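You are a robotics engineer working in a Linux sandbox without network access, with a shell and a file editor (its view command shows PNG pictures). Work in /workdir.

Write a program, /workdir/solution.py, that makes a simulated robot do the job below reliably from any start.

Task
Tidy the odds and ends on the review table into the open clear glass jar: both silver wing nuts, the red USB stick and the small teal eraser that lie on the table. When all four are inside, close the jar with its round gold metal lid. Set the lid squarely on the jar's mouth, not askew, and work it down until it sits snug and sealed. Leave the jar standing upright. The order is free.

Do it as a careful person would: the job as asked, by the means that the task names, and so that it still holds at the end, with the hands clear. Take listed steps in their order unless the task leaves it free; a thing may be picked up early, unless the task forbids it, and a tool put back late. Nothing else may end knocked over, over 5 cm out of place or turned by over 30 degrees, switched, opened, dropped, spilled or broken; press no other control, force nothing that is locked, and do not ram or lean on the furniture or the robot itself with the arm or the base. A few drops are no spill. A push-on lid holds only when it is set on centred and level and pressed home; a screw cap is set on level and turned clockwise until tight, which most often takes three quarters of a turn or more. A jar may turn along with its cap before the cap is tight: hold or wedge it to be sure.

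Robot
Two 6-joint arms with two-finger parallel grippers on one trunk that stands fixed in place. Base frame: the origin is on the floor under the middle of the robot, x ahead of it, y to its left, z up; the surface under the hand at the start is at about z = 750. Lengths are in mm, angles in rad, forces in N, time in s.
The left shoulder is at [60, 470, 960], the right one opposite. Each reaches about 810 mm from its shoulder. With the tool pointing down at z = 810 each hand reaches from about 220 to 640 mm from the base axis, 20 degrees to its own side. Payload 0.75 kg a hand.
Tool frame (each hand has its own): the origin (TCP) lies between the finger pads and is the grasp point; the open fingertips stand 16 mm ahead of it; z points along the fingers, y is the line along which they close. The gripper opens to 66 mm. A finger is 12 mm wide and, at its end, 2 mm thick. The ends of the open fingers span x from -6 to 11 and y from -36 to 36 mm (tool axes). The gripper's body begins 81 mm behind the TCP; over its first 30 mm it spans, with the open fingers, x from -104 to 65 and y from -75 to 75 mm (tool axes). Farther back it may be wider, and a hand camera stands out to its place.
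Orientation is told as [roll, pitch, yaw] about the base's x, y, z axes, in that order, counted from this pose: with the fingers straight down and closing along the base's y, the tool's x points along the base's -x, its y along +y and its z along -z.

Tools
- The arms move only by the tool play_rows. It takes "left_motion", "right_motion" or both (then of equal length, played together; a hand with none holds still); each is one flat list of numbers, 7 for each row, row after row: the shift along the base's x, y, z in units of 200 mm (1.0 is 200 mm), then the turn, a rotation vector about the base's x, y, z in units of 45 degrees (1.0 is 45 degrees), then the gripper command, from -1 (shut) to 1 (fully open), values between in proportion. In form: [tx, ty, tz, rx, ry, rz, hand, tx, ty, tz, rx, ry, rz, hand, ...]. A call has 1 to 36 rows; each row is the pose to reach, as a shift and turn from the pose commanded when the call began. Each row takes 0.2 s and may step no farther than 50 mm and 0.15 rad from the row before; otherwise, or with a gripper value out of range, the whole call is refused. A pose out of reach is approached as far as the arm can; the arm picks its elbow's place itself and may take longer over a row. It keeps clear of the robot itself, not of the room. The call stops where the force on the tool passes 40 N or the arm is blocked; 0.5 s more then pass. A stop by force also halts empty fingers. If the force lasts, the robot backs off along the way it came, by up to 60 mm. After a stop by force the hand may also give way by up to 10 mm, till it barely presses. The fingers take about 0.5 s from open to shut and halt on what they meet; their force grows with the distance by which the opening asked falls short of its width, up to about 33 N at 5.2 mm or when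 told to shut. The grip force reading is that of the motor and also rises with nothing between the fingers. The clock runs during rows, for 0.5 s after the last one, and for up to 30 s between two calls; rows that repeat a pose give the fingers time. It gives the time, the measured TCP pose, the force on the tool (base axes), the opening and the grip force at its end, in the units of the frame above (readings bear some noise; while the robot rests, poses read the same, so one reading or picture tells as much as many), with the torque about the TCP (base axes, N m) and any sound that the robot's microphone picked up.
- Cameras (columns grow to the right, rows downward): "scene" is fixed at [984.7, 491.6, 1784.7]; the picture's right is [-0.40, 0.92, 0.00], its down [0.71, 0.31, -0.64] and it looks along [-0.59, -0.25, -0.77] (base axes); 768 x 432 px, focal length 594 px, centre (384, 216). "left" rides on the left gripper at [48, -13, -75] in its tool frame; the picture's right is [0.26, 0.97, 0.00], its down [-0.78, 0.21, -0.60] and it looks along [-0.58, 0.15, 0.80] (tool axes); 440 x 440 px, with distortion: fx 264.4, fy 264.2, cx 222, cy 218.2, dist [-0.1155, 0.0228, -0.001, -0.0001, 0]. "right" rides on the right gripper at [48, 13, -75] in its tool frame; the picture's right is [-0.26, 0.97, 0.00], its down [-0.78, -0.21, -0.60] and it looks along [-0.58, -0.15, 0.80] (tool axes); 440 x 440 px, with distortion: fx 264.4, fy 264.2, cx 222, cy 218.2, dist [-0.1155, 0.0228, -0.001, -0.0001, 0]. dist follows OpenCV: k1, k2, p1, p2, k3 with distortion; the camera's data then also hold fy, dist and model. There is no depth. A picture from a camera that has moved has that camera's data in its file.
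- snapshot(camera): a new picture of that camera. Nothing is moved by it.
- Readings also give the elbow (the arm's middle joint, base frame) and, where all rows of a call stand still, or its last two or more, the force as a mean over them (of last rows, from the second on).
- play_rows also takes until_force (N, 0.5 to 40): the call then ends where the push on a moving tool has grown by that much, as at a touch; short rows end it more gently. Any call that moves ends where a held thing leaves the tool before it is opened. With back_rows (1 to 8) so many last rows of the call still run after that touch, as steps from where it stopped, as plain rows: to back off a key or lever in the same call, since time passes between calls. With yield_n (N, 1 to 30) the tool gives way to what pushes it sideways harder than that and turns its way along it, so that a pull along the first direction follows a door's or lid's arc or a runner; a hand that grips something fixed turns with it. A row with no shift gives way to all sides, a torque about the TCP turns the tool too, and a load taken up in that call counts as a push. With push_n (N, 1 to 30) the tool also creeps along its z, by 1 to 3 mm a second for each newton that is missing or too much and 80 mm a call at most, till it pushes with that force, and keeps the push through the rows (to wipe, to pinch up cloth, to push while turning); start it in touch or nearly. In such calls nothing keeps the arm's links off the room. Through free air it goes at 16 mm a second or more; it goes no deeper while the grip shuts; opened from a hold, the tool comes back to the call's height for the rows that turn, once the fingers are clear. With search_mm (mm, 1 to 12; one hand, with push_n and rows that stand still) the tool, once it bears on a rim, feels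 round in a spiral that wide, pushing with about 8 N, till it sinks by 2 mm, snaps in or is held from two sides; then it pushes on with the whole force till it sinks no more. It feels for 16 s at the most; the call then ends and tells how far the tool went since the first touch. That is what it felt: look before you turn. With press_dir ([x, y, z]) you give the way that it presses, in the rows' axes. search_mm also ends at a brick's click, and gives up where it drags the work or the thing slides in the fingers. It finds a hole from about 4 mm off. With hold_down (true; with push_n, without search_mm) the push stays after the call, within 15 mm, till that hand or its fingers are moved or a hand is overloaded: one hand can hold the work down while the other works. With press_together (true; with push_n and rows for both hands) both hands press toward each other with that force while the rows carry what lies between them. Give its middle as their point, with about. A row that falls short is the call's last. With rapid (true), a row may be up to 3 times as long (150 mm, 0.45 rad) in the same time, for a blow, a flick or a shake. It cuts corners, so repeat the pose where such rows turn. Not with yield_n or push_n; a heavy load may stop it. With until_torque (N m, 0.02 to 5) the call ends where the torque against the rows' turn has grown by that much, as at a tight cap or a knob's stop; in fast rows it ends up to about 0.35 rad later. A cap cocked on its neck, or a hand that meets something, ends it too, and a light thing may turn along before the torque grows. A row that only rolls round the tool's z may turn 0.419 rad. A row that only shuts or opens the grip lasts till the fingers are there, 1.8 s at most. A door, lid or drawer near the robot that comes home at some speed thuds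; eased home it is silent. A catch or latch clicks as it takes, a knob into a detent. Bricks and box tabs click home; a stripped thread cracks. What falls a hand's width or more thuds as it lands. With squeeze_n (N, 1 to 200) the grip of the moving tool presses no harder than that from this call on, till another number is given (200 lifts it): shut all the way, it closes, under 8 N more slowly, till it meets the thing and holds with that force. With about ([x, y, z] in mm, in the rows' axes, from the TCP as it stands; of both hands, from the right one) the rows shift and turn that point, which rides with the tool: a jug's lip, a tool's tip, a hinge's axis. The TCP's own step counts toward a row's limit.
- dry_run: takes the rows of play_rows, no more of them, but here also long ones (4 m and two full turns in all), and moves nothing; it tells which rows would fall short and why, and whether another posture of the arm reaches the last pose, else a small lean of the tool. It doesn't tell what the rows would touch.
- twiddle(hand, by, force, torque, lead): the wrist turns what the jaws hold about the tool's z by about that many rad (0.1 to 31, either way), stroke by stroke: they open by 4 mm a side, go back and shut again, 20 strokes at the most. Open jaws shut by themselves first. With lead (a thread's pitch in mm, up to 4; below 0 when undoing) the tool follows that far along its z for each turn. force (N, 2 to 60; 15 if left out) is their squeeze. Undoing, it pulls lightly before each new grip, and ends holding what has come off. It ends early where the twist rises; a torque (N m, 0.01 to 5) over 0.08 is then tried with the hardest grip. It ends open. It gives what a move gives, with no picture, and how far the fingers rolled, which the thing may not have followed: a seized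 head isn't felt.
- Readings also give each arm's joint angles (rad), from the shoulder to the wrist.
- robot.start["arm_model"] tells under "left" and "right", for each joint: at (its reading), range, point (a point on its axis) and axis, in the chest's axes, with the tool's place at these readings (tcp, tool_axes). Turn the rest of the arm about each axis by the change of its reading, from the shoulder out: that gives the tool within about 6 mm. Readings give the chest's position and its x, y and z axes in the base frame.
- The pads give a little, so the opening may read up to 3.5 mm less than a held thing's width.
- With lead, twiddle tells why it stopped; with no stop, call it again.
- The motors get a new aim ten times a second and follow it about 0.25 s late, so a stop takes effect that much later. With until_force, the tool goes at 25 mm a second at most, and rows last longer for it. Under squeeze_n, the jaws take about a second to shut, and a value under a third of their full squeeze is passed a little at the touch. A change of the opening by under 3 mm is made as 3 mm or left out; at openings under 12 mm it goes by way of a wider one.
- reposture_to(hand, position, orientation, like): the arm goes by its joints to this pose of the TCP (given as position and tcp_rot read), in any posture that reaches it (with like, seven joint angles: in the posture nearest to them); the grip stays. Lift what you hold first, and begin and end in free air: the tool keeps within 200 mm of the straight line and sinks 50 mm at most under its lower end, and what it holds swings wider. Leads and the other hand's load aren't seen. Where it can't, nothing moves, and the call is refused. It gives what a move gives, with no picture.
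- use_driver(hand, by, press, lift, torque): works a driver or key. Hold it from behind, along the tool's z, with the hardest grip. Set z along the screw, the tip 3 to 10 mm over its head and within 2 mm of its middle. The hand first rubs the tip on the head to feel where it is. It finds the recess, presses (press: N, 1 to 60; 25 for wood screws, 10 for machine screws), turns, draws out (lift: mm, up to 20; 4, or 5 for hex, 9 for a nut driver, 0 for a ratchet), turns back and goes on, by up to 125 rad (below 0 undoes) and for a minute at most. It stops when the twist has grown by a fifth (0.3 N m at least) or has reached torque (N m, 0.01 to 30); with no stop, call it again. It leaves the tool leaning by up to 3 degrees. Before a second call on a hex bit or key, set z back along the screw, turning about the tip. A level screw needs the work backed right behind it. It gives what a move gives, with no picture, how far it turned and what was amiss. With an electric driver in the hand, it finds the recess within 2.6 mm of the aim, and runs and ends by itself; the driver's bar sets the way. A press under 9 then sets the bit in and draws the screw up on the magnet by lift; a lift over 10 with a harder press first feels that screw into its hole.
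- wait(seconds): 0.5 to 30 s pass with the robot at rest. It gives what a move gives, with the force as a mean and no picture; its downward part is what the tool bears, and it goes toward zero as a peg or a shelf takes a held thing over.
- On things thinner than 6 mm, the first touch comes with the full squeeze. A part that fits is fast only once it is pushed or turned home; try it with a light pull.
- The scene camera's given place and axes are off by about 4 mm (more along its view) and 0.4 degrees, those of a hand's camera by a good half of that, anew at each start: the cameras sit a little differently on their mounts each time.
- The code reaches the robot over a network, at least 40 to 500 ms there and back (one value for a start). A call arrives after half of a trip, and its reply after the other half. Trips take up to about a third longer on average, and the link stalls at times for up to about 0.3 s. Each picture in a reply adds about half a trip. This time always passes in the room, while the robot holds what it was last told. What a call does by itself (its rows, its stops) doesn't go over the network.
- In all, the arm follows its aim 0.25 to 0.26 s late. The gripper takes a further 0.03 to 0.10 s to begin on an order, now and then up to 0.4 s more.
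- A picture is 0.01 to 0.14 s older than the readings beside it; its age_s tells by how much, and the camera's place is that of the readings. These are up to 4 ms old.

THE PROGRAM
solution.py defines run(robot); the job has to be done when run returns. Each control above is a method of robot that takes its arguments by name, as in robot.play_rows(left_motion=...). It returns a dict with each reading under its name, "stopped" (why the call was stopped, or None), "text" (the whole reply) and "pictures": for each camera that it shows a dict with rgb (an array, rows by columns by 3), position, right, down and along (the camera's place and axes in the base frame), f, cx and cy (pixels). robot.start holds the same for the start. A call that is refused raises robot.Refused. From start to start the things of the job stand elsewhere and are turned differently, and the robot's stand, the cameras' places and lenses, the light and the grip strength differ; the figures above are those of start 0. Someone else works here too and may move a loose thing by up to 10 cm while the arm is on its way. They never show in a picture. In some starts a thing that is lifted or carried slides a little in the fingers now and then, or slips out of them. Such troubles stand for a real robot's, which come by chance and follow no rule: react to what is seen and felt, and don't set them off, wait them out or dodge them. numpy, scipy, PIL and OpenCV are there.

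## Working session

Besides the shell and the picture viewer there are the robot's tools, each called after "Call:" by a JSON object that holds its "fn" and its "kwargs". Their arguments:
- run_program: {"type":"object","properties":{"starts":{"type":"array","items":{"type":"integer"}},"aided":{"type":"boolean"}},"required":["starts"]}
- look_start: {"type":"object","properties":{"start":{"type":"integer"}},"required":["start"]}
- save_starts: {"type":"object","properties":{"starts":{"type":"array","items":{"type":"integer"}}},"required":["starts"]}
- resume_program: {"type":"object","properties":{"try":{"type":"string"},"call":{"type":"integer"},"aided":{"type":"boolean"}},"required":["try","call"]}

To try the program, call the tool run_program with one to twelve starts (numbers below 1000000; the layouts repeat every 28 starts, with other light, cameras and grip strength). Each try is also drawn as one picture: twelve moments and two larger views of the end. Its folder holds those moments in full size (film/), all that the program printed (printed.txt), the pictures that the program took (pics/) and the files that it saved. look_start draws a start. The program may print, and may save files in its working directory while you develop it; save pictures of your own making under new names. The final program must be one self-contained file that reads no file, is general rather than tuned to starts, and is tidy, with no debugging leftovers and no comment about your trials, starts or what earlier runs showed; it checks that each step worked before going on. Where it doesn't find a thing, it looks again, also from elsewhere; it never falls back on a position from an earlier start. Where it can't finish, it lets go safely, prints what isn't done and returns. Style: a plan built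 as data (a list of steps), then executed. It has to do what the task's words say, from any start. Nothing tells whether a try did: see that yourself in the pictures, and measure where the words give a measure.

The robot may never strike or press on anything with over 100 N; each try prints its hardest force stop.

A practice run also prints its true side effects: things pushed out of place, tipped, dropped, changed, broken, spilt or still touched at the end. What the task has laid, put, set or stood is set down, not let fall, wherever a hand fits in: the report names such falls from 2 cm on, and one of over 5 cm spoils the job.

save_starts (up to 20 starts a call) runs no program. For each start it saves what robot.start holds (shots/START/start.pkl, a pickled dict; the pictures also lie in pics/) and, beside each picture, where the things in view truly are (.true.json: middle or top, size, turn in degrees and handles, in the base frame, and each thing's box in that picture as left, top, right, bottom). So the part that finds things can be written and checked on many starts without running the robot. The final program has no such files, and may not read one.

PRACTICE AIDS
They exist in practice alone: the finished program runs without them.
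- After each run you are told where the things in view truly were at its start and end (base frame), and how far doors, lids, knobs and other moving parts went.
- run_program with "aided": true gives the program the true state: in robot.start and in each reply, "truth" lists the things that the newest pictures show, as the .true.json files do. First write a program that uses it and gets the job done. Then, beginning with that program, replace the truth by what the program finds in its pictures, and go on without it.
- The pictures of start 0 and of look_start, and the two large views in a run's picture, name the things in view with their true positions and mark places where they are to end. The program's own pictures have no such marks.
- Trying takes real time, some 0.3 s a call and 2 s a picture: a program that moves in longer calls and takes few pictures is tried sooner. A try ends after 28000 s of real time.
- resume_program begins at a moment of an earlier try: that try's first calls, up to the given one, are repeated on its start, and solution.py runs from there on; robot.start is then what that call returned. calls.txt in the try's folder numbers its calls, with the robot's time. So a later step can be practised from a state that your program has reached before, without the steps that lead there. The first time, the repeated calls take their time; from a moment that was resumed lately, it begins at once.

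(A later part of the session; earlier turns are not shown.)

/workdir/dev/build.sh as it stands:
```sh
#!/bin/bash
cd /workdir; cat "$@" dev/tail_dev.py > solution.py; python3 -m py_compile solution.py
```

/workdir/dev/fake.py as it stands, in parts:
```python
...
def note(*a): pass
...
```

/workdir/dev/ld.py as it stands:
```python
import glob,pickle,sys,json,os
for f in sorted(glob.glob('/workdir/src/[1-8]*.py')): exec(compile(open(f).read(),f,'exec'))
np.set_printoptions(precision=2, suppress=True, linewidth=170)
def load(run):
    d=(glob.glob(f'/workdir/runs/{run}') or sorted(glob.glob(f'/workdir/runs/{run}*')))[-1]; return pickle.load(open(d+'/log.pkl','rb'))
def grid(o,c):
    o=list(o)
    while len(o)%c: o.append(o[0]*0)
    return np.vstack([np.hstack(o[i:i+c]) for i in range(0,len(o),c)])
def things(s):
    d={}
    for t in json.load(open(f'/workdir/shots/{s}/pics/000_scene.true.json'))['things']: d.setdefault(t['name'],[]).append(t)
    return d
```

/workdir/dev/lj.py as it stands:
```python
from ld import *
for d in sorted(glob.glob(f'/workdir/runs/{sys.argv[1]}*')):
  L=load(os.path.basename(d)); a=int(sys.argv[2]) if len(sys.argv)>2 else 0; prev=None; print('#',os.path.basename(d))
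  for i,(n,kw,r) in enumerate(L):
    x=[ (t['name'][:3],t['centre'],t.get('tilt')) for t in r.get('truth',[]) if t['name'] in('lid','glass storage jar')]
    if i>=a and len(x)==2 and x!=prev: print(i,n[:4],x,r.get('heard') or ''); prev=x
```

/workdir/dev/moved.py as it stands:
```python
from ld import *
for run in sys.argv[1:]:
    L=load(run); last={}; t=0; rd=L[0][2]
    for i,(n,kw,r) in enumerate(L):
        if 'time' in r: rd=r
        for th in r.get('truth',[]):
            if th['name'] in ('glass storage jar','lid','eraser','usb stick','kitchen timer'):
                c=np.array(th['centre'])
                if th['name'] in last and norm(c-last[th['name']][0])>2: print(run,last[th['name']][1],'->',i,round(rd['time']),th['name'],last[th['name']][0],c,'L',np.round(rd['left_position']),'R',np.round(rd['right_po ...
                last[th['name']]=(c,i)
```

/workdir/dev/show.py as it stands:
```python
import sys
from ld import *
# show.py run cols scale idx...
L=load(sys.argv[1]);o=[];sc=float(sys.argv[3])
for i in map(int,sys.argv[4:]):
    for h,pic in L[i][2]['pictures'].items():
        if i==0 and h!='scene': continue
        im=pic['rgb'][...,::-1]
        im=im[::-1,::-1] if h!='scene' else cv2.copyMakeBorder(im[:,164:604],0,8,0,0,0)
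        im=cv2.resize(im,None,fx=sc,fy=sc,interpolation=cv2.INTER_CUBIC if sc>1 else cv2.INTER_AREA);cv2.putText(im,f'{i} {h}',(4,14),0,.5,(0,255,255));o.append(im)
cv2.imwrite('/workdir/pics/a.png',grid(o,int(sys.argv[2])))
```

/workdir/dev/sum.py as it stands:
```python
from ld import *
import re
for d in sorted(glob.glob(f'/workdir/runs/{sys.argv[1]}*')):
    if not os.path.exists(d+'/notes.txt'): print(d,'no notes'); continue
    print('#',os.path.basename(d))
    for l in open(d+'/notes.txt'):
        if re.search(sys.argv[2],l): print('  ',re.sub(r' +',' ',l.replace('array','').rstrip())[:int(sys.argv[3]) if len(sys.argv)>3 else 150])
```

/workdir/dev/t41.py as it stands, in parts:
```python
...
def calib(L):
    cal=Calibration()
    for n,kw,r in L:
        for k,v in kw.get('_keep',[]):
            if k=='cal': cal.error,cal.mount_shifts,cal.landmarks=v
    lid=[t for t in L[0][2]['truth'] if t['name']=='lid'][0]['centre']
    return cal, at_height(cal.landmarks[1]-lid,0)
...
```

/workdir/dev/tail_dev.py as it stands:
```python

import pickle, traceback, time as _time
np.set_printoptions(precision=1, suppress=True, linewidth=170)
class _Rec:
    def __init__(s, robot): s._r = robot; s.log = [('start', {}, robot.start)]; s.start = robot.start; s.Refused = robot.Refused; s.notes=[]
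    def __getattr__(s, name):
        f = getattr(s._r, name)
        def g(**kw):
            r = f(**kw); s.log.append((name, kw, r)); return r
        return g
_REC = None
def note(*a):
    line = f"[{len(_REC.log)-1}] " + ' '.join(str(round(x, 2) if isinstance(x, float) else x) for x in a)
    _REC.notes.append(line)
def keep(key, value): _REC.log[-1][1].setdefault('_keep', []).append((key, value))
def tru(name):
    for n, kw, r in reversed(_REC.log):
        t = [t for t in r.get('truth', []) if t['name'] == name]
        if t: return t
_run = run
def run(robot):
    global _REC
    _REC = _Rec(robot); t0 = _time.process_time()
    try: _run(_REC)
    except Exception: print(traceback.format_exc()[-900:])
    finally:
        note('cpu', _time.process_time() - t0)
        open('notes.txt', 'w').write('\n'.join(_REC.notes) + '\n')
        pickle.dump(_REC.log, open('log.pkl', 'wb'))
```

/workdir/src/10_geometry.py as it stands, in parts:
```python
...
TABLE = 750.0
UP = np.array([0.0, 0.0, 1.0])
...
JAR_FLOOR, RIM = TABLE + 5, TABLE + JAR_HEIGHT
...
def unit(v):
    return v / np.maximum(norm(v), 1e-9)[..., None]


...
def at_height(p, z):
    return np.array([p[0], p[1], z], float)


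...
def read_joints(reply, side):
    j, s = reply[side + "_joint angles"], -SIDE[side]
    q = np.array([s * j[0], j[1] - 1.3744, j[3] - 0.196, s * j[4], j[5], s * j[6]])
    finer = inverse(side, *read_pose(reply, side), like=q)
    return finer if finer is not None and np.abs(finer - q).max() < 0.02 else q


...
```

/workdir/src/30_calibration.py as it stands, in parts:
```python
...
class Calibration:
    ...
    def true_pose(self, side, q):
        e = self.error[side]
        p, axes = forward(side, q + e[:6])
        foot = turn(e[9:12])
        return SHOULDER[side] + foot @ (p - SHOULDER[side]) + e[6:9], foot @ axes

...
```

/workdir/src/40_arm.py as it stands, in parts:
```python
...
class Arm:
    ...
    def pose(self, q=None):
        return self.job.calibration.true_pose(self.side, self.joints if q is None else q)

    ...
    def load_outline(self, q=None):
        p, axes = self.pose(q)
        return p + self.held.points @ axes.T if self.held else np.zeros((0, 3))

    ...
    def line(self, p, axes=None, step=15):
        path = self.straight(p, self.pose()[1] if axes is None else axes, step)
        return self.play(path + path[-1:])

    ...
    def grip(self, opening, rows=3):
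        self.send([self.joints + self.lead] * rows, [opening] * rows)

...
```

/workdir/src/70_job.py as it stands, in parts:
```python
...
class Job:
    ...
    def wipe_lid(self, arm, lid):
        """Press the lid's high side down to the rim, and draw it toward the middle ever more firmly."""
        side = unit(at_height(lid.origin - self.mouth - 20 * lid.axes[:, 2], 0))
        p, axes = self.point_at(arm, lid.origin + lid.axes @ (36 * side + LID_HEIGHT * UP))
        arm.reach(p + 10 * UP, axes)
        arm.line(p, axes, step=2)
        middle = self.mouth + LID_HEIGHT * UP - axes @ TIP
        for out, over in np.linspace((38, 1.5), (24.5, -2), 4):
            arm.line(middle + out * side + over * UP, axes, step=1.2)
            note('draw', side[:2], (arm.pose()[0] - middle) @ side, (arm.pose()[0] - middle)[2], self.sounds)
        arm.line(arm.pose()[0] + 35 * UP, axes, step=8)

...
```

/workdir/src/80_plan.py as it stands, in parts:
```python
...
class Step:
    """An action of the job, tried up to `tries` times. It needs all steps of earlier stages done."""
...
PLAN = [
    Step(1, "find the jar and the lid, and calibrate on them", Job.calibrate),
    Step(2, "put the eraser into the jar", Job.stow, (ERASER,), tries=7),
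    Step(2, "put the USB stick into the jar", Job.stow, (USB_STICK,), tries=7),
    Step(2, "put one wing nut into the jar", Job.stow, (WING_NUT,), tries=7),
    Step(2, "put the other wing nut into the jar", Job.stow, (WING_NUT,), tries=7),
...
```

```bash
cd /workdir/dev; python3 sum.py 023 'offset|!!|draw|push|lid down|jar under' 100; python3 lj.py 023 50 | cut -c1-100 | grep -v ', 8[6-9].\.0\], ' 
```

```text
# 023_start16
   [32] offset 2 [0. 6.5 0. ]
   [57] lid down [-0.1 0.9 2.5] 24.0
   [65] jar under (([-0.2, 0.6, 0. ]), np.float64(1.0), np.float64(0.31))
   [70] draw [-0.1 1. ] 36.64 1.5
   [71] draw [-0.1 1. ] 34.68 -1.14
   [72] draw [-0.1 1. ] 29.47 -1.16
   [73] draw [-0.1 1. ] 23.96 -1.9
   [81] push 3 [ 8.9 -12.5 8.4] [-1.1 0. 1.6]
   [82] push 3 [ 9.4 -14.6 13. ] [-1.3 0.2 0.6] snap
# 023_start17
   [32] offset 7 [ 4.6 -4.6 0. ]
   [51] lid down [0.7 0.1 3.4] 24.7
   [59] jar under (([-0.6, 0.4, 0. ]), np.float64(1.0), np.float64(0.43))
   [63] draw [-0. -1.] 39.96 1.73
   [64] draw [-0. -1.] 33.08 -1.58
   [65] draw [-0. -1.] 30.05 -0.64
   [66] draw [-0. -1.] 24.35 -2.14
   [73] push 3 [ 6.2 -9.6 7. ] [-0.3 -0.1 0.8] snap
# 023_start35
   [32] offset 5 [-4.6 -4.6 0. ]
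   [54] lid down [-1. -0.4 -1.3] 24.7
   [62] jar under (([-0.3, 0.2, 0. ]), np.float64(1.0), np.float64(0.39))
   [66] draw [-0.7 -0.7] 36.89 2.5
   [67] draw [-0.7 -0.7] 36.61 0.19
   [68] draw [-0.7 -0.7] 27.06 -0.59
   [69] draw [-0.7 -0.7] 25.24 -4.74
   [77] push 3 [-3.8 7.4 2.5] [-0.6 -0.9 2.2]
   [78] push 3 [-5.2 8. 5.1] [-0.9 -0.3 1.1] snap
# 023_start36
   [32] !! the pictures of the jar and the lid don't agree
   [62] offset 4 [-6.5 0. 0. ]
   [84] lid down [ 1.1 -0.5 0.1] 24.3
   [92] jar under (([-0.5, 0.6, 0. ]), np.float64(1.0), np.float64(0.36))
   [99] draw [-0.8 -0.6] 37.83 2.76
   [100] draw [-0.8 -0.6] 34.0 1.96
   [101] draw [-0.8 -0.6] 29.19 0.86
   [102] draw [-0.8 -0.6] 26.05 0.46
   [105] jar under (([-0.1, -0.1, 0. ]), np.float64(1.0), np.float64(0.31))
   [109] draw [-0.6 -0.8] 38.38 1.95
   [110] draw [-0.6 -0.8] 33.73 0.75
   [111] draw [-0.6 -0.8] 29.74 -0.25
   [112] draw [-0.6 -0.8] 28.87 -0.63
   [115] jar under (([0.2, 0.1, 0. ]), np.float64(1.0), np.float64(0.27))
   [120] draw [-0.4 -0.9] 38.55 0.83
   [121] draw [-0.4 -0.9] 33.98 0.44
   [122] draw [-0.4 -0.9] 29.15 -0.36
   [123] draw [-0.4 -0.9] 24.8 -0.96
   [126] jar under (([-0.1, -0.2, 0. ]), np.float64(1.0), np.float64(0.28))
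   [132] draw [-0.5 -0.9] 36.12 0.44
   [133] draw [-0.5 -0.9] 34.8 2.24
   [134] draw [-0.5 -0.9] 28.77 0.14
   [135] draw [-0.5 -0.9] 24.82 -0.95
   [136] !! the lid stays askew
   [138] jar under (([0.2, 0.3, 0. ]), np.float64(1.0), np.float64(0.27))
   [142] draw [-0.4 -0.9] 37.8 0.14
   [143] draw [-0.4 -0.9] 33.43 2.15
   [144] draw [-0.4 -0.9] 29.64 -0.05
   [145] draw [-0.4 -0.9] 23.93 -1.76
   [152] push 3 [ 2. -1.7 5.1] [-1. -0.1 1.9]
   [153] push 3 [-6.4 7.3 3.9] [-1.6 -0.1 0.7] snap
# 023_start38
   [32] offset 1 [4.6 4.6 0. ]
   [53] lid down [0.8 2.1 3.5] 24.5
   [60] jar under (([0.6, 0.1, 0. ]), np.float64(0.88), np.float64(0.64))
   [66] draw [0.6 0.8] 38.5 2.55
   [67] draw [0.6 0.8] 33.65 1.88
   [68] draw [0.6 0.8] 30.27 1.19
   [69] draw [0.6 0.8] 24.31 0.23
   [72] jar under (([-0.4, -0. , 0. ]), np.float64(0.96), np.float64(0.36))
   [77] draw [0.7 0.7] 38.3 1.97
   [78] draw [0.7 0.7] 33.74 -0.16
   [79] draw [0.7 0.7] 29.13 -1.59
   [80] draw [0.7 0.7] 24.52 -1.45
   [87] push 3 [2.1 3.8 7.3] [-0.8 -0.9 0.8]
   [88] push 3 [-1. -1. 6.8] [-0.9 -1.5 0. ] snap
# 023_start16
50 play [('gla', [351.0, 26.0, 797.0], 0), ('lid', [352.0, 36.0, 900.0], 14)] 
58 play [('gla', [351.0, 26.0, 797.0], 0), ('lid', [354.0, 37.0, 858.0], 2)] 
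59 play [('gla', [351.0, 26.0, 797.0], 0), ('lid', [352.0, 31.0, 854.0], 22)] 
70 play [('gla', [351.0, 26.0, 797.0], 0), ('lid', [351.0, 28.0, 852.0], 8)] 
71 play [('gla', [351.0, 26.0, 797.0], 0), ('lid', [351.0, 26.0, 848.0], 0)] 
81 play [('gla', [351.0, 26.0, 797.0], 0), ('lid', [352.0, 25.0, 848.0], 0)] 
82 play [('gla', [351.0, 26.0, 797.0], 0), ('lid', [351.0, 26.0, 847.0], 0)] snap
# 023_start17
52 play [('gla', [353.0, 83.0, 797.0], 0), ('lid', [356.0, 81.0, 859.0], 17)] 
53 play [('gla', [353.0, 83.0, 797.0], 0), ('lid', [353.0, 77.0, 854.0], 22)] 
62 play [('gla', [353.0, 83.0, 797.0], 0), ('lid', [353.0, 77.0, 854.0], 21)] 
63 play [('gla', [353.0, 83.0, 797.0], 0), ('lid', [353.0, 80.0, 854.0], 7)] 
64 play [('gla', [353.0, 83.0, 797.0], 0), ('lid', [353.0, 83.0, 848.0], 0)] 
73 play [('gla', [353.0, 83.0, 797.0], 0), ('lid', [353.0, 83.0, 847.0], 0)] snap
# 023_start35
54 play [('gla', [398.0, 7.0, 797.0], 0), ('lid', [394.0, 5.0, 857.0], 14)] 
55 play [('gla', [398.0, 7.0, 797.0], 0), ('lid', [395.0, 4.0, 853.0], 19)] 
56 play [('gla', [398.0, 7.0, 797.0], 0), ('lid', [394.0, 3.0, 853.0], 19)] 
65 play [('gla', [398.0, 7.0, 797.0], 0), ('lid', [394.0, 4.0, 853.0], 17)] 
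66 play [('gla', [398.0, 7.0, 797.0], 0), ('lid', [396.0, 5.0, 853.0], 8)] 
67 play [('gla', [398.0, 7.0, 797.0], 0), ('lid', [397.0, 6.0, 852.0], 8)] 
68 play [('gla', [398.0, 7.0, 797.0], 0), ('lid', [398.0, 7.0, 848.0], 0)] 
78 play [('gla', [398.0, 7.0, 797.0], 0), ('lid', [398.0, 7.0, 847.0], 0)] snap
# 023_start36
50 snap [('gla', [415.0, 103.0, 797.0], 0), ('lid', [470.0, -170.0, 825.0], 0)] 
73 play [('gla', [415.0, 103.0, 797.0], 0), ('lid', [472.0, -169.0, 826.0], 6)] 
84 play [('gla', [415.0, 103.0, 797.0], 0), ('lid', [411.0, 105.0, 859.0], 14)] 
85 play [('gla', [415.0, 103.0, 797.0], 0), ('lid', [412.0, 103.0, 857.0], 14)] 
86 play [('gla', [415.0, 103.0, 797.0], 0), ('lid', [411.0, 100.0, 853.0], 17)] 
99 play [('gla', [415.0, 103.0, 797.0], 0), ('lid', [413.0, 101.0, 853.0], 10)] 
100 play [('gla', [415.0, 103.0, 797.0], 0), ('lid', [413.0, 101.0, 853.0], 9)] 
109 play [('gla', [415.0, 103.0, 797.0], 0), ('lid', [414.0, 101.0, 853.0], 8)] 
110 play [('gla', [415.0, 103.0, 797.0], 0), ('lid', [414.0, 101.0, 852.0], 8)] 
112 play [('gla', [415.0, 103.0, 797.0], 0), ('lid', [414.0, 102.0, 852.0], 8)] 
120 play [('gla', [415.0, 103.0, 797.0], 0), ('lid', [413.0, 100.0, 857.0], 0)] 
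121 play [('gla', [415.0, 103.0, 797.0], 0), ('lid', [414.0, 102.0, 852.0], 8)] 
122 play [('gla', [415.0, 103.0, 797.0], 0), ('lid', [414.0, 102.0, 852.0], 7)] 
145 play [('gla', [415.0, 103.0, 797.0], 0), ('lid', [415.0, 103.0, 848.0], 0)] 
153 play [('gla', [415.0, 103.0, 797.0], 0), ('lid', [415.0, 103.0, 847.0], 0)] snap
# 023_start38
55 play [('gla', [376.0, -42.0, 797.0], 0), ('lid', [379.0, -38.0, 853.0], 18)] 
65 play [('gla', [376.0, -42.0, 797.0], 0), ('lid', [379.0, -39.0, 853.0], 14)] 
66 play [('gla', [376.0, -42.0, 797.0], 0), ('lid', [378.0, -40.0, 854.0], 10)] 
77 play [('gla', [376.0, -42.0, 797.0], 0), ('lid', [378.0, -40.0, 855.0], 8)] 
78 play [('gla', [376.0, -42.0, 797.0], 0), ('lid', [377.0, -41.0, 853.0], 8)] 
79 play [('gla', [376.0, -42.0, 797.0], 0), ('lid', [376.0, -42.0, 848.0], 0)] 
87 play [('gla', [376.0, -42.0, 797.0], 0), ('lid', [376.0, -41.0, 848.0], 0)] 
88 play [('gla', [376.0, -42.0, 797.0], 0), ('lid', [376.0, -42.0, 847.0], 0)] snap
```

```bash
cd /workdir; sed -i 's/np.linspace((38, 1.5), (24.5, -2), 4)/np.linspace((38, 1), (24.5, -3.5), 4)/' src/70_job.py
cat > dev/x9.py <<'EOF'
def faulty(self):
    k = int(abs(self.robot.start['left_position'][0] * 10 + self.robot.start['right_position'][1] * 10)) % 8
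    note('mode', k)
    if k == 0:   # hand-over: the right arm is taken not to reach the jar
        self.reaches_jar = lambda arm: arm.side == 'left'
    if k == 2:   # hand-over: the left arm is taken not to reach the jar
        self.reaches_jar = lambda arm: arm.side == 'right'
    if k in (3, 6):   # drops: after the lift (3), over the rim (6)
        orig, done = self.check_jar, {}
        def cj(arm):
            if arm.held and arm.held.name not in done:
                done[arm.held.name] = 1
                p, axes = arm.pose()
                if k == 3: arm.line(p + 30 * unit(self.mouth - p), axes)
                else:
                    orig(arm); p, axes = arm.pose()
                    arm.line(p + at_height(self.mouth - arm.load_outline().mean(0), 0) + [-10, 44, 0] + (RIM + 15 - arm.load_outline()[:, 2].min()) * UP, axes)
                held, arm.held = arm.held, None
                arm.grip(arm.width + 10); arm.grip(0, 5); arm.held = held; note('dropped', held.name)
            orig(arm)
        self.check_jar = cj
    if k == 7:   # no hints from the scene camera
        orig_l = self.likely_places
        def lp(kind):
            for y, ahead in itertools.product(range(-450, 451, 150), (60, 170, 280)):
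                yield np.array([self.edge + ahead, y, TABLE])
        self.likely_places = lp
PLAN[:] = [PLAN[0], Step(1, 'faulty', faulty)] + PLAN[1:6]
EOF
dev/build.sh src/[1-8]*.py dev/x9.py
```

```text
(no output)
```

Call:
{"fn": "run_program", "kwargs": {"starts": [14,27,8,32,19], "aided": true}}

```text
start 14: the program ran to its end; ended at 500 s after 266 calls; force stops 0; side effects: none; picture: runs/024_start14/film.png
truly, at the start (base frame, mm): wing nut middle [573.0, 45.0, 760.0], turned -120.0 degrees; glass storage jar middle [388.0, -30.0, 797.0], turned 108.0 degrees; wing nut middle [476.0, 164.0, 760.0], turned 65.0 degrees; usb stick middle [372.0, 306.0, 754.0], turned -75.0 degrees; eraser middle [457.0, -253.0, 756.0], turned 53.0 degrees; lid middle [520.0, -170.0, 825.0], turned -90.0 degrees; dial middle [520.0, -170.0, 798.0], turned to 0.0 degrees (shut 0.0, open 355.0); kitchen timer middle [520.0, -170.0, 767.0], turned -90.0 degrees
truly, at the end (base frame, mm): wing nut middle [372.0, -35.0, 764.0], turned -42.0 degrees; glass storage jar middle [388.0, -30.0, 797.0], turned 108.0 degrees; wing nut middle [381.0, -55.0, 760.0], turned 164.0 degrees; usb stick middle [398.0, -32.0, 759.0], turned -51.0 degrees; eraser middle [395.0, -155.0, 756.0], turned 75.0 degrees; lid middle [520.0, -170.0, 825.0], turned -90.0 degrees; dial middle [520.0, -170.0, 798.0], turned to 0.0 degrees (shut 0.0, open 355.0)
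truly, parts that move: dial turns from 0 (shut) to 355 (open) degrees: 0 at the start, 0 to 0 on the way, 0 at the end; calliper slider slides from 0 (shut) to 145 (open) mm: 12 at the start, 12 to 12 on the way, 12 at the end; ink pad lid turns from 0 (shut) to 150 (open) degrees: -0 at the start, -0 to -0 on the way, -0 at the end; tare button slides from 0 (shut) to 2 (open) mm: -0 at the start, -0 to -0 on the way, -0 at the end; scale power button slides from 0 (shut) to 2 (open) mm: -0 at the start, -0 to -0 on the way, -0 at the end; torch button slides from 0 (shut) to 2 (open) mm: -0 at the start, -0 to -0 on the way, -0 at the end; small carton lid turns from 0 (shut) to 150 (open) degrees: -0 at the start, -0 to -0 on the way, -0 at the end
Trying to put the eraser into the jar: the eraser has to change hands.
Trying to put the eraser into the jar: the fingers have missed the eraser.
Trying to put the eraser into the jar: the eraser has to change hands.
Trying to put the eraser into the jar: the eraser has to change hands.
Trying to put the eraser into the jar: the eraser has to change hands.
Trying to put the eraser into the jar: the eraser has to change hands.
Trying to put the eraser into the jar: the eraser has to change hands.
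Trying to put the other wing nut into the jar: the fingers have missed the wing nut.
Not done: put the eraser into the jar; make sure that nothing has missed the jar.

start 27: the program ran to its end; ended at 423 s after 194 calls; force stops 0; side effects: none; picture: runs/024_start27/film.png
truly, at the start (base frame, mm): wing nut middle [449.0, 144.0, 760.0], turned -2.0 degrees; glass storage jar middle [445.0, 37.0, 797.0], turned 146.0 degrees; wing nut middle [434.0, 280.0, 760.0], turned -96.0 degrees; usb stick middle [354.0, 378.0, 754.0], turned 22.0 degrees; eraser middle [353.0, -327.0, 756.0], turned 7.0 degrees; lid middle [470.0, -120.0, 825.0], turned -90.0 degrees; dial middle [470.0, -120.0, 798.0], turned to 0.0 degrees (shut 0.0, open 355.0); kitchen timer middle [470.0, -120.0, 767.0], turned -90.0 degrees; padlock middle [640.0, -100.0, 757.0], turned -70.0 degrees; index card middle [625.0, -230.0, 751.0], turned -87.0 degrees
truly, at the end (base frame, mm): wing nut middle [454.0, 45.0, 776.0], turned 60.0 degrees; glass storage jar middle [445.0, 37.0, 797.0], turned 146.0 degrees; wing nut middle [431.0, 60.0, 770.0], turned -140.0 degrees; usb stick middle [461.0, 29.0, 765.0], turned 55.0 degrees; eraser middle [440.0, 40.0, 761.0], turned 74.0 degrees; rubber stamp middle [630.0, -380.0, 785.0], turned -90.0 degrees; lid middle [470.0, -120.0, 825.0], turned -90.0 degrees
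truly, parts that move: dial turns from 0 (shut) to 355 (open) degrees: 0 at the start, 0 to 0 on the way, 0 at the end; scale power button slides from 0 (shut) to 2 (open) mm: -0 at the start, -0 to -0 on the way, -0 at the end; calliper slider slides from 0 (shut) to 145 (open) mm: 12 at the start, 12 to 12 on the way, 12 at the end; torch button slides from 0 (shut) to 2 (open) mm: -0 at the start, -0 to -0 on the way, -0 at the end; tare button slides from 0 (shut) to 2 (open) mm: -0 at the start, -0 to -0 on the way, -0 at the end; ink pad lid turns from 0 (shut) to 150 (open) degrees: -0 at the start, -0 to -0 on the way, -0 at the end; small carton lid turns from 0 (shut) to 150 (open) degrees: -0 at the start, -0 to -0 on the way, -0 at the end
Trying to put the USB stick into the jar: the USB stick has to change hands.
Trying to put one wing nut into the jar: the wing nut has to change hands.
Trying to put one wing nut into the jar: the wing nut has to change hands.
The jar is filled and sealed.

start 8: the program ran to its end; ended at 372 s after 179 calls; force stops 0; side effects: none; picture: runs/024_start8/film.png
truly, at the start (base frame, mm): wing nut middle [440.0, 194.0, 760.0], turned 167.0 degrees; glass storage jar middle [385.0, 58.0, 797.0], turned -106.0 degrees; wing nut middle [360.0, 237.0, 760.0], turned 95.0 degrees; usb stick middle [521.0, 335.0, 754.0], turned -105.0 degrees; eraser middle [538.0, -255.0, 756.0], turned -56.0 degrees; lid middle [470.0, -170.0, 825.0], turned -90.0 degrees; dial middle [470.0, -170.0, 798.0], turned to 0.0 degrees (shut 0.0, open 355.0); kitchen timer middle [470.0, -170.0, 767.0], turned -90.0 degrees; tare button middle [644.0, 204.0, 768.0], slid to -0.0 (shut 0.0, open 2.0); calliper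 slider middle [633.0, 106.0, 757.0], slid to 12.0 (shut 0.0, open 145.0); scale power button middle [644.0, 296.0, 768.0], slid to -0.0 (shut 0.0, open 2.0); padlock middle [640.0, -150.0, 757.0], turned -70.0 degrees; digital calliper middle [624.0, 49.0, 754.0], turned -90.0 degrees; digital scale middle [700.0, 250.0, 760.0], turned -90.0 degrees; index card middle [625.0, -280.0, 751.0], turned -87.0 degrees
truly, at the end (base frame, mm): wing nut middle [386.0, 54.0, 785.0], turned 159.0 degrees; glass storage jar middle [385.0, 58.0, 797.0], turned -106.0 degrees; wing nut middle [399.0, 66.0, 778.0], turned 76.0 degrees; usb stick middle [381.0, 54.0, 771.0], turned -41.0 degrees; eraser middle [385.0, 57.0, 761.0], turned -121.0 degrees; lid middle [470.0, -170.0, 825.0], turned -90.0 degrees; dial middle [470.0, -170.0, 798.0], turned to 0.0 degrees (shut 0.0, open 355.0); rubber stamp middle [630.0, -430.0, 785.0], turned -90.0 degrees; kitchen timer middle [470.0, -170.0, 767.0], turned -90.0 degrees
truly, parts that move: dial turns from 0 (shut) to 355 (open) degrees: 0 at the start, 0 to 0 on the way, 0 at the end; tare button slides from 0 (shut) to 2 (open) mm: -0 at the start, -0 to -0 on the way, -0 at the end; calliper slider slides from 0 (shut) to 145 (open) mm: 12 at the start, 12 to 12 on the way, 12 at the end; scale power button slides from 0 (shut) to 2 (open) mm: -0 at the start, -0 to -0 on the way, -0 at the end; torch button slides from 0 (shut) to 2 (open) mm: -0 at the start, -0 to -0 on the way, -0 at the end; ink pad lid turns from 0 (shut) to 150 (open) degrees: -0 at the start, -0 to -0 on the way, -0 at the end; small carton lid turns from 0 (shut) to 150 (open) degrees: -0 at the start, -0 to -0 on the way, -0 at the end
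Trying to put the eraser into the jar: the eraser has slipped out of the fingers.
Trying to put the USB stick into the jar: the USB stick has slipped out of the fingers.
Trying to put one wing nut into the jar: the wing nut has slipped out of the fingers.
The jar is filled and sealed.

start 32: the program ran to its end; ended at 525 s after 212 calls; force stops 0; side effects: none; picture: runs/024_start32/film.png
truly, at the start (base frame, mm): wing nut middle [447.0, 113.0, 760.0], turned -176.0 degrees; glass storage jar middle [348.0, -85.0, 797.0], turned 112.0 degrees; wing nut middle [356.0, 96.0, 760.0], turned 142.0 degrees; usb stick middle [365.0, 330.0, 754.0], turned 46.0 degrees; eraser middle [496.0, -246.0, 756.0], turned -151.0 degrees; lid middle [470.0, -170.0, 825.0], turned -90.0 degrees; dial middle [470.0, -170.0, 798.0], turned to 0.0 degrees (shut 0.0, open 355.0); kitchen timer middle [470.0, -170.0, 767.0], turned -90.0 degrees
truly, at the end (base frame, mm): wing nut middle [353.0, -105.0, 769.0], turned 116.0 degrees; glass storage jar middle [346.0, -83.0, 797.0], turned 110.0 degrees; wing nut middle [324.0, -91.0, 778.0], turned 27.0 degrees; usb stick middle [337.0, -68.0, 765.0], turned -156.0 degrees; eraser middle [344.0, -86.0, 761.0], turned 26.0 degrees; lid middle [470.0, -170.0, 825.0], turned -90.0 degrees; dial middle [470.0, -170.0, 798.0], turned to 0.0 degrees (shut 0.0, open 355.0); rubber stamp middle [630.0, -430.0, 785.0], turned -90.0 degrees; kitchen timer middle [470.0, -170.0, 767.0], turned -90.0 degrees
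truly, parts that move: dial turns from 0 (shut) to 355 (open) degrees: 0 at the start, 0 to 0 on the way, 0 at the end; ink pad lid turns from 0 (shut) to 150 (open) degrees: -0 at the start, -0 to -0 on the way, -0 at the end; torch button slides from 0 (shut) to 2 (open) mm: -0 at the start, -0 to -0 on the way, -0 at the end; calliper slider slides from 0 (shut) to 145 (open) mm: 12 at the start, 12 to 12 on the way, 12 at the end; tare button slides from 0 (shut) to 2 (open) mm: -0 at the start, -0 to -0 on the way, -0 at the end; scale power button slides from 0 (shut) to 2 (open) mm: -0 at the start, -0 to -0 on the way, -0 at the end; small carton lid turns from 0 (shut) to 150 (open) degrees: -0 at the start, -0 to -0 on the way, -0 at the end
Trying to put the eraser into the jar: the eraser has slipped out of the fingers.
Trying to put the USB stick into the jar: the USB stick has slipped out of the fingers.
Trying to put the USB stick into the jar: the left hand doesn't get to [367.  -4. 787.].
Trying to put one wing nut into the jar: the wing nut has slipped out of the fingers.
The jar is filled and sealed.

start 19: the program ran to its end; ended at 500 s after 211 calls; force stops 0; side effects: none; picture: runs/024_start19/film.png
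truly, at the start (base frame, mm): wing nut middle [548.0, 217.0, 760.0], turned 122.0 degrees; glass storage jar middle [387.0, 87.0, 797.0], turned 96.0 degrees; wing nut middle [385.0, 220.0, 760.0], turned -80.0 degrees; usb stick middle [470.0, 192.0, 754.0], turned -1.0 degrees; eraser middle [471.0, -351.0, 756.0], turned 53.0 degrees; lid middle [520.0, -120.0, 825.0], turned -90.0 degrees; dial middle [520.0, -120.0, 798.0], turned to 0.0 degrees (shut 0.0, open 355.0); kitchen timer middle [520.0, -120.0, 767.0], turned -90.0 degrees
truly, at the end (base frame, mm): wing nut middle [363.0, 71.0, 770.0], turned 126.0 degrees; glass storage jar middle [387.0, 87.0, 797.0], turned 96.0 degrees; wing nut middle [388.0, 90.0, 776.0], turned -47.0 degrees; usb stick middle [402.0, 99.0, 770.0], turned -45.0 degrees; eraser middle [384.0, 82.0, 761.0], turned 3.0 degrees
truly, parts that move: dial turns from 0 (shut) to 355 (open) degrees: 0 at the start, 0 to 0 on the way, 0 at the end; calliper slider slides from 0 (shut) to 145 (open) mm: 12 at the start, 12 to 12 on the way, 12 at the end; ink pad lid turns from 0 (shut) to 150 (open) degrees: -0 at the start, -0 to -0 on the way, -0 at the end; torch button slides from 0 (shut) to 2 (open) mm: -0 at the start, -0 to -0 on the way, -0 at the end; tare button slides from 0 (shut) to 2 (open) mm: -0 at the start, -0 to -0 on the way, -0 at the end; scale power button slides from 0 (shut) to 2 (open) mm: -0 at the start, -0 to -0 on the way, -0 at the end
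The jar is filled and sealed.
```

```bash
cd /workdir/dev; python3 sum.py 024_start14 'between|!!|grip|moved' 130; python3 sum.py 024_start27 'between|!!|grip' 130;  python3 sum.py 024_start32 'dropped|!!|grip|near.*\(\(' 170 | head -30; python3 moved.py 024_start14 024_start32 | head -40
```

```text
# 024_start14
   [48] grip right True [ 0.8 -0.2 -0.7] 20.8 bank 0.0
   [51] between [ 401. -150. 766.3] [6.41, 6.66, 7.03, 7.13, 7.27]
   [61] !! the eraser has to change hands
   [73] grip right True [ 1.1 1.1 -1.3] 0.0 bank 0.0
   [75] !! the fingers have missed the eraser
   [86] grip right True [ 0.5 -0.4 -0.6] 20.8 bank 0.0
   [89] between [ 401. -150. 766.4] [6.43, 6.67, 7.03, 7.15, 7.28]
   [97] !! the eraser has to change hands
   [109] grip right True [ 0.1 -0.1 -0.8] 21.1 bank 0.0
   [112] between [ 401. -150. 767.2] [6.46, 6.71, 6.88, 7.06, 7.17]
   [118] !! the eraser has to change hands
   [129] grip right True [0.7 1.2 0.6] 20.8 bank 0.0
   [132] between [ 401. -150. 768.7] [6.45, 6.7, 6.89, 7.08, 7.17]
   [140] !! the eraser has to change hands
   [151] grip right True [1.2 1.2 0.8] 20.8 bank 0.0
   [154] between [ 401. -150. 768.9] [6.46, 6.7, 6.9, 7.06, 7.16]
   [164] !! the eraser has to change hands
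   [175] grip right True [-0.6 0.8 0.2] 20.8 bank 0.0
   [178] between [ 401. -150. 768.2] [6.45, 6.69, 6.85, 7.07, 7.17]
   [185] !! the eraser has to change hands
   [199] grip left True [-1. 0.2 -1.2] 17.1 bank 0.0
   [223] grip left True [-0.4 0.3 -1.3] 11.5 bank 0.0
   [243] grip left True [-0.2 -0.2 2. ] 1.9 bank 7.0
   [245] !! the fingers have missed the wing nut
   [257] grip left True [1.2 0.3 0.5] 12.7 bank 0.0
# 024_start27
   [42] grip right True [ 0.7 1.3 -0.2] 20.8 bank 0.0
   [62] grip left True [1.1 0.8 0.7] 17.1 bank 0.0
   [65] between [342. 30. 767.7] [5.45, 5.47, 5.54, 5.67, 5.67]
   [72] !! the USB stick has to change hands
   [86] grip right True [-1.6 -1.9 -0.9] 16.7 bank 0.0
   [105] grip left True [ 0.2 -0.3 0.7] 11.5 bank 0.0
   [108] between [342. 120. 767.7] [5.49, 5.49, 5.6, 5.71, 5.72]
   [116] !! the wing nut has to change hands
   [128] grip left True [-0.3 0.8 0.4] 11.5 bank -7.0
   [131] between [342. 30. 768.8] [5.45, 5.64, 5.65, 5.89, 6.04]
   [142] !! the wing nut has to change hands
   [155] grip right True [ 0.9 -1.4 -1.1] 11.5 bank 0.0
   [177] grip right True [-2.1 -0.9 -0.4] 11.5 bank 0.0
# 024_start32
   [45] grip right True [-0.2 -0.1 -0.3] 20.9 bank 0.0
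   [51] dropped eraser
   [52] !! the eraser has slipped out of the fingers
   [68] grip left True [ 0.4 -1. 1. ] 10.4 bank 0.0
   [90] grip left True [-0.7 1.5 -0.1] 16.7 bank 0.0
   [98] dropped USB stick
   [99] !! the USB stick has slipped out of the fingers
   [114] !! the left hand doesn't get to [367. -4. 787.]
   [129] grip left True [ 0.4 -0.4 1.1] 16.9 bank 0.0
   [151] grip left True [-0.5 0.4 0. ] 11.6 bank 0.0
   [157] dropped wing nut
   [158] !! the wing nut has slipped out of the fingers
   [170] grip left True [ 0.4 0.2 -0.1] 9.3 bank 0.0
   [195] grip left True [-1.8 1.5 0.2] 11.6 bank 0.0
024_start14 48 -> 49 110 eraser [ 457. -253.  756.] [ 458. -253.  811.] L [ 279.  462. 1016.] R [ 460. -254.  822.]
024_start14 49 -> 50 114 eraser [ 458. -253.  811.] [ 275. -466.  998.] L [ 279.  462. 1016.] R [ 279. -461. 1009.]
024_start14 51 -> 52 118 eraser [ 275. -466.  998.] [ 391. -159.  786.] L [ 279.  462. 1016.] R [ 393. -161.  797.]
024_start14 52 -> 53 120 eraser [ 391. -159.  786.] [ 392. -157.  768.] L [ 279.  462. 1016.] R [ 396. -160.  780.]
024_start14 53 -> 54 121 eraser [ 392. -157.  768.] [ 396. -156.  772.] L [ 279.  462. 1016.] R [ 398. -159.  783.]
024_start14 55 -> 56 123 eraser [ 396. -156.  771.] [ 397. -153.  771.] L [ 279.  462. 1016.] R [ 400. -156.  782.]
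024_start14 56 -> 57 124 eraser [ 397. -153.  771.] [ 396. -152.  773.] L [ 279.  462. 1016.] R [ 399. -155.  784.]
024_start14 57 -> 58 125 eraser [ 396. -152.  773.] [ 395. -155.  771.] L [ 279.  462. 1016.] R [ 397. -157.  782.]
024_start14 58 -> 59 126 eraser [ 395. -155.  771.] [ 395. -154.  757.] L [ 279.  462. 1016.] R [ 398. -157.  768.]
024_start14 69 -> 70 146 eraser [ 395. -154.  756.] [ 402. -246.  756.] L [ 279.  462. 1017.] R [ 394. -164.  791.]
024_start14 70 -> 71 147 eraser [ 402. -246.  756.] [ 402. -251.  756.] L [ 279.  462. 1017.] R [ 398. -161.  792.]
024_start14 86 -> 87 173 eraser [ 402. -251.  756.] [ 404. -249.  812.] L [ 279.  462. 1017.] R [ 405. -250.  824.]
024_start14 87 -> 88 177 eraser [ 404. -249.  812.] [ 273. -465.  995.] L [ 279.  462. 1017.] R [ 277. -459. 1006.]
024_start14 89 -> 90 182 eraser [ 273. -465.  995.] [ 392. -159.  785.] L [ 279.  462. 1017.] R [ 394. -162.  797.]
024_start14 90 -> 91 183 eraser [ 392. -159.  785.] [ 394. -158.  770.] L [ 279.  462. 1017.] R [ 396. -161.  781.]
024_start14 91 -> 92 184 eraser [ 394. -158.  770.] [ 394. -155.  769.] L [ 279.  462. 1017.] R [ 397. -158.  780.]
024_start14 92 -> 93 186 eraser [ 394. -155.  769.] [ 397. -153.  773.] L [ 279.  462. 1017.] R [ 399. -156.  785.]
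024_start14 93 -> 94 186 eraser [ 397. -153.  773.] [ 396. -153.  770.] L [ 279.  462. 1017.] R [ 398. -156.  782.]
024_start14 94 -> 95 188 eraser [ 396. -153.  770.] [ 397. -154.  756.] L [ 279.  462. 1017.] R [ 399. -157.  768.]
024_start14 109 -> 110 214 eraser [ 397. -153.  756.] [ 397. -158.  813.] L [ 279.  462. 1017.] R [ 400. -163.  825.]
024_start14 110 -> 111 218 eraser [ 397. -158.  813.] [ 273. -467.  994.] L [ 279.  462. 1017.] R [ 277. -462. 1006.]
024_start14 112 -> 113 224 eraser [ 273. -467.  994.] [ 391. -155.  787.] L [ 279.  462. 1017.] R [ 394. -160.  800.]
024_start14 113 -> 114 225 eraser [ 391. -155.  787.] [ 395. -155.  768.] L [ 279.  462. 1017.] R [ 398. -160.  781.]
024_start14 114 -> 115 226 eraser [ 395. -155.  768.] [ 397. -152.  771.] L [ 279.  462. 1017.] R [ 400. -157.  783.]
024_start14 115 -> 116 227 eraser [ 397. -152.  771.] [ 397. -152.  756.] L [ 279.  462. 1017.] R [ 400. -158.  768.]
024_start14 129 -> 130 253 eraser [ 397. -151.  756.] [ 397. -159.  810.] L [ 279.  462. 1017.] R [ 399. -162.  824.]
024_start14 130 -> 131 258 eraser [ 397. -159.  810.] [ 270. -464.  995.] L [ 279.  462. 1017.] R [ 275. -458. 1007.]
024_start14 132 -> 133 262 eraser [ 270. -464.  995.] [ 393. -161.  787.] L [ 279.  462. 1017.] R [ 396. -164.  801.]
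024_start14 133 -> 134 264 eraser [ 393. -161.  787.] [ 394. -158.  767.] L [ 279.  462. 1017.] R [ 398. -161.  781.]
024_start14 134 -> 135 265 eraser [ 394. -158.  767.] [ 397. -152.  773.] L [ 279.  462. 1017.] R [ 401. -156.  787.]
024_start14 135 -> 136 266 eraser [ 397. -152.  773.] [ 395. -155.  770.] L [ 279.  462. 1017.] R [ 399. -158.  784.]
024_start14 137 -> 138 268 eraser [ 396. -154.  770.] [ 397. -153.  756.] L [ 279.  462. 1017.] R [ 401. -157.  770.]
024_start14 151 -> 152 292 eraser [ 398. -152.  756.] [ 396. -160.  811.] L [ 279.  462. 1017.] R [ 399. -163.  824.]
024_start14 152 -> 153 297 eraser [ 396. -160.  811.] [ 272. -465.  993.] L [ 279.  462. 1017.] R [ 277. -459. 1006.]
024_start14 154 -> 155 302 eraser [ 272. -465.  993.] [ 391. -160.  786.] L [ 279.  462. 1017.] R [ 394. -164.  800.]
024_start14 155 -> 156 303 eraser [ 391. -160.  786.] [ 394. -158.  767.] L [ 279.  462. 1017.] R [ 397. -162.  781.]
024_start14 156 -> 157 304 eraser [ 394. -158.  767.] [ 398. -151.  773.] L [ 279.  462. 1017.] R [ 401. -155.  787.]
024_start14 157 -> 158 305 eraser [ 398. -151.  773.] [ 396. -153.  773.] L [ 279.  462. 1017.] R [ 400. -157.  786.]
024_start14 158 -> 159 306 eraser [ 396. -153.  773.] [ 395. -155.  769.] L [ 279.  462. 1017.] R [ 398. -159.  782.]
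024_start14 159 -> 160 307 eraser [ 395. -155.  769.] [ 397. -152.  772.] L [ 279.  462. 1017.] R [ 400. -156.  786.]Exception ignored on flushing sys.stdout:
BrokenPipeError: [Errno 32] Broken pipe
```

View /workdir/runs/024_start14/film.png

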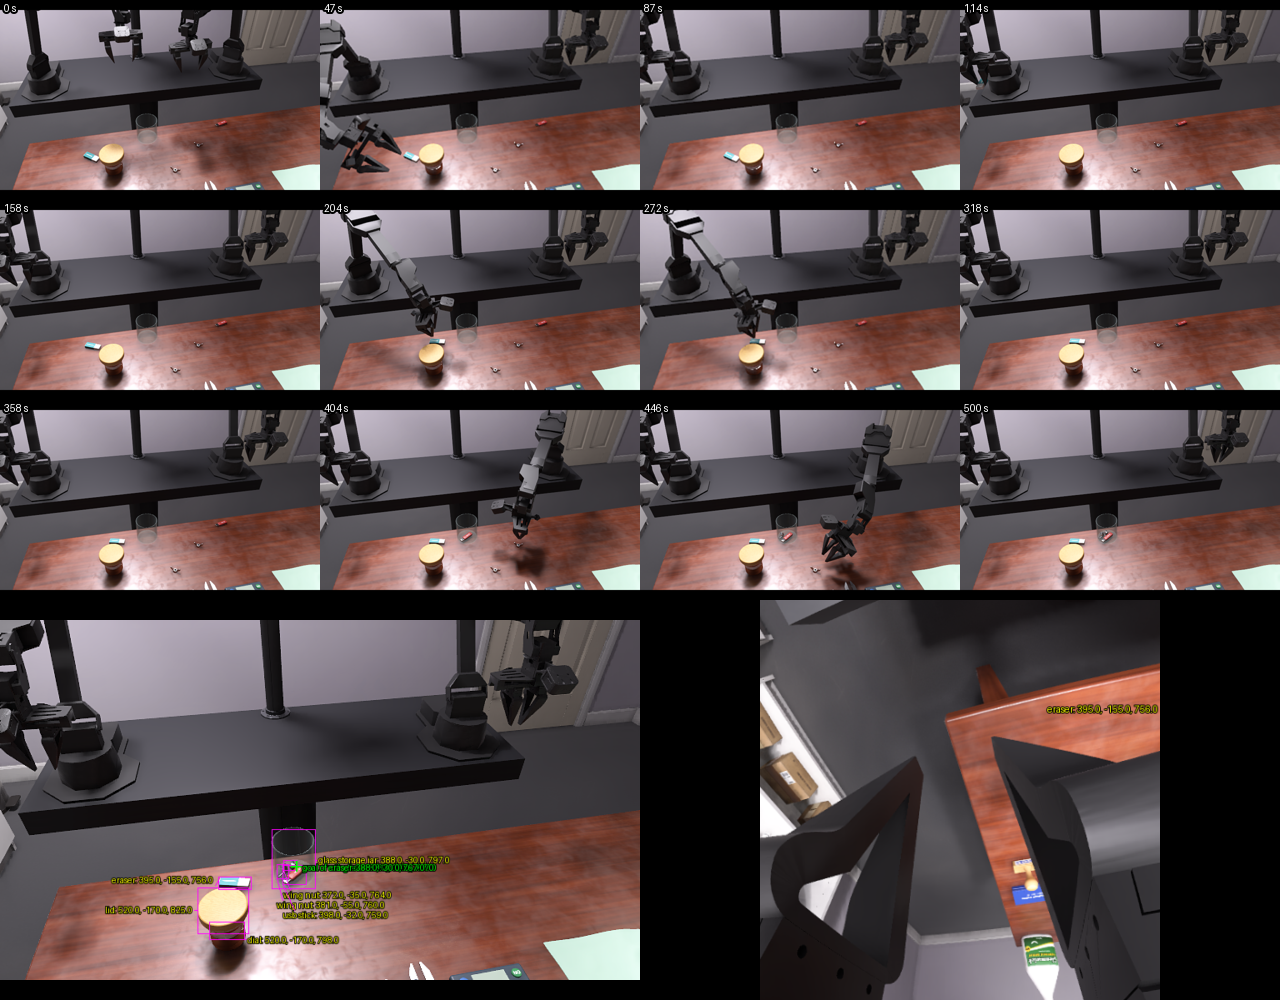

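```bash
cd /workdir/dev; python3 sum.py 024_start14 '^\[2[345][0-9]\] (near|grip|!!)' 200; python3 moved.py 024_start14 2>/dev/null | grep -v eraser | tail -14 | cut -c1-130; python3 moved.py 024_start32 | grep -i 'jar\|timer' | cut -c1-150; python3 - <<'EOF'
from ld import *
L=load('024_start14')
print([ (i,kw.get('camera')) for i,(n,kw,r) in enumerate(L) if n=='snapshot' and 228<i<256])
EOF
```

```text
# 024_start14
   [235] near wing nut [578.7 44.9] [(([573.6, 48.8]), 240, 0.82, 0.29, 0.19, 1, 1), (([683.3, -55.2]), 150, 0.76, 0.31, 0.69, 1, 0), (([680.4, 6.6]), 90, 0.64, 0.3, 0.88, 1, 0), (([652.4, 140.8]), 120, 
   [238] near wing nut [573.6 48.8] [(([574.8, 50.7]), 240, 0.76, 0.29, 0.54, 1, 1), (([681.7, 5.1]), 96, 0.64, 0.22, 1.12, 0, 0)]
   [243] grip left True [-0.2 -0.2 2. ] 1.9 bank 7.0
   [245] !! the fingers have missed the wing nut
   [249] near wing nut [582.4 37.1] [(([574.5, 41.2]), 96, 0.87, 0.28, 0.15, 1, 1), (([686.8, 1. ]), 261, 0.74, 0.29, 0.5, 0, 0), (([682. , -53.9]), 138, 0.74, 0.34, 0.73, 1, 0), (([658.9, 136.9]), 201, 
   [252] near wing nut [574.5 41.2] [(([574. , 42.6]), 93, 0.82, 0.3, 0.39, 1, 1), (([664.5, -39.1]), 117, 0.74, 0.21, 0.5, 0, 0)]
   [257] grip left True [1.2 0.3 0.5] 12.7 bank 0.0
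024_start14 198 -> 199 374 usb stick [372. 306. 754.] [370. 305. 755.] L [369. 308. 767.] R [ 274. -460. 1006.]
024_start14 199 -> 200 376 usb stick [370. 305. 755.] [371. 304. 810.] L [369. 306. 822.] R [ 274. -460. 1006.]
024_start14 200 -> 201 380 usb stick [371. 304. 810.] [382. -15. 919.] L [376. -13. 933.] R [ 274. -460. 1006.]
024_start14 202 -> 203 382 usb stick [382. -16. 919.] [389. -36. 878.] L [385. -32. 892.] R [ 274. -461. 1006.]
024_start14 203 -> 204 383 usb stick [389. -36. 878.] [389. -35. 868.] L [384. -31. 882.] R [ 274. -461. 1006.]
024_start14 204 -> 205 385 usb stick [389. -35. 868.] [389. -35. 824.] L [386. -31. 838.] R [ 274. -461. 1006.]
024_start14 205 -> 206 387 usb stick [389. -35. 824.] [394. -35. 759.] L [386. -30. 837.] R [ 274. -461. 1006.]
024_start14 229 -> 230 429 usb stick [394. -35. 759.] [397. -32. 759.] L [394. -38. 827.] R [ 273. -461. 1007.]
024_start32 76 -> 77 208 glass storage jar [348. -85. 797.] [341. -74. 804.] L [345. -63. 830.] R [ 277. -459. 1015.]
024_start32 77 -> 78 210 glass storage jar [341. -74. 804.] [347. -83. 798.] L [345. -64. 830.] R [ 278. -459. 1015.]
[(233, 'scene'), (235, 'left'), (237, 'scene'), (238, 'left'), (247, 'scene'), (249, 'left'), (251, 'scene'), (252, 'left')]
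```

```bash
cd /workdir/dev; python3 sum.py 024_start32 '^\[(5[3-9]|6[0-9]|7[0-9])\] ' 200; python3 - <<'EOF'
from ld import *
from t41 import calib
L=load('024_start32'); cal,off=calib(L)
for i in range(60,81):
    n,kw,r=L[i]
    if 'time' not in r: continue
    p,A=cal.true_pose('left',read_joints(r,'left'))
    e=[t for t in r['truth'] if t['name']=='eraser']; j=[t for t in r['truth'] if t['name']=='glass storage jar']
    if e and j: print(i,n[:4],'in tool',np.round((np.array(e[0]['centre'])+off-p)@A,1),'rel jar',np.array(e[0]['centre'])-j[0]['centre'],e[0].get('tilt'),j[0].get('tilt'),'w',r['left_width'],'lean',round(np.degrees(np.arccos(-A[2,2]))))
EOF
python3 show.py 024_start32 3 1 56 59 72
```

```text
# 024_start32
   [54] scene eraser [(([332.1, 2.8]), 0.67, 0.74), (([635.4, 304. ]), 0.57, 0.62)]
   [56] near eraser [332.1 2.8] [(([337.2, 7.8]), 48, 0.89, 0.29, 0.13, 1, 1)]
   [60] near eraser [337.2 7.8] [(([317.7, -14.1]), 231, 0.76, 0.44, 0.5, 0, 1)]
   [63] near eraser [317.7 -14.1] [(([318.6, -15.4]), 234, 0.66, 0.68, 0.5, 0, 1)]
   [68] grip left True [ 0.4 -1. 1. ] 10.4 bank 0.0
   [71] jar [-0.3 -0.2 0. ] left 0.76 0.81
   [77] release [ -1.1 2.7 -12.1] 10.4 [ -0.7 1.9 -25.9]
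   [79] == put the USB stick into the jar
61 play in tool [ 9.8  0.  54.7] rel jar [-19.  94. -36.] 90 0 w 42.0 lean 38
64 play in tool [13.8  0.6 55.1] rel jar [-19.  94. -36.] 90 0 w 42.0 lean 30
65 play in tool [14.   0.4 24.5] rel jar [-19.  94. -36.] 90 0 w 42.0 lean 30
66 play in tool [13.   1.4  2.4] rel jar [-19.  94. -36.] 90 0 w 42.2 lean 30
67 play in tool [13.3 -0.2  2. ] rel jar [-19.  94. -36.] 90 0 w 42.8 lean 30
68 play in tool [14.5 -1.4  1.4] rel jar [-20.  94. -36.] 89 0 w 10.4 lean 30
69 play in tool [14.1 -1.8  1.6] rel jar [ -4. 113.  10.] 89 0 w 10.4 lean 30
70 play in tool [15.7 -2.4  0.7] rel jar [-22.  43. 130.] 88 0 w 10.4 lean 19
72 play in tool [15.8 -2.  -0.1] rel jar [-15.  26.  74.] 89 0 w 10.4 lean 18
73 play in tool [15.8 -1.4  0.2] rel jar [-12.  21.  82.] 90 0 w 10.4 lean 20
74 play in tool [15.7 -1.7  0.3] rel jar [-12.  22.  81.] 90 0 w 10.4 lean 20
75 play in tool [13.9 -1.4 -0.5] rel jar [-10.  21.  54.] 90 0 w 10.4 lean 21
76 play in tool [12.8 -1.5 -2.5] rel jar [-10.  21.  53.] 90 0 w 10.4 lean 21
77 play in tool [12.9 -1.9 -2.1] rel jar [-6. 13. 28.] 90 14 w 10.4 lean 19
78 play in tool [ 2.  -1.4 49.2] rel jar [  1.  -2. -11.] 90 2 w 17.5 lean 19
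79 play in tool [ 27.7  -1.1 104.6] rel jar [  1.  -1. -11.] 90 0 w 17.5 lean 20
80 play in tool [ -71.1 -555.4  227.1] rel jar [  1.  -1. -11.] 90 0 w 17.5 lean 1
```

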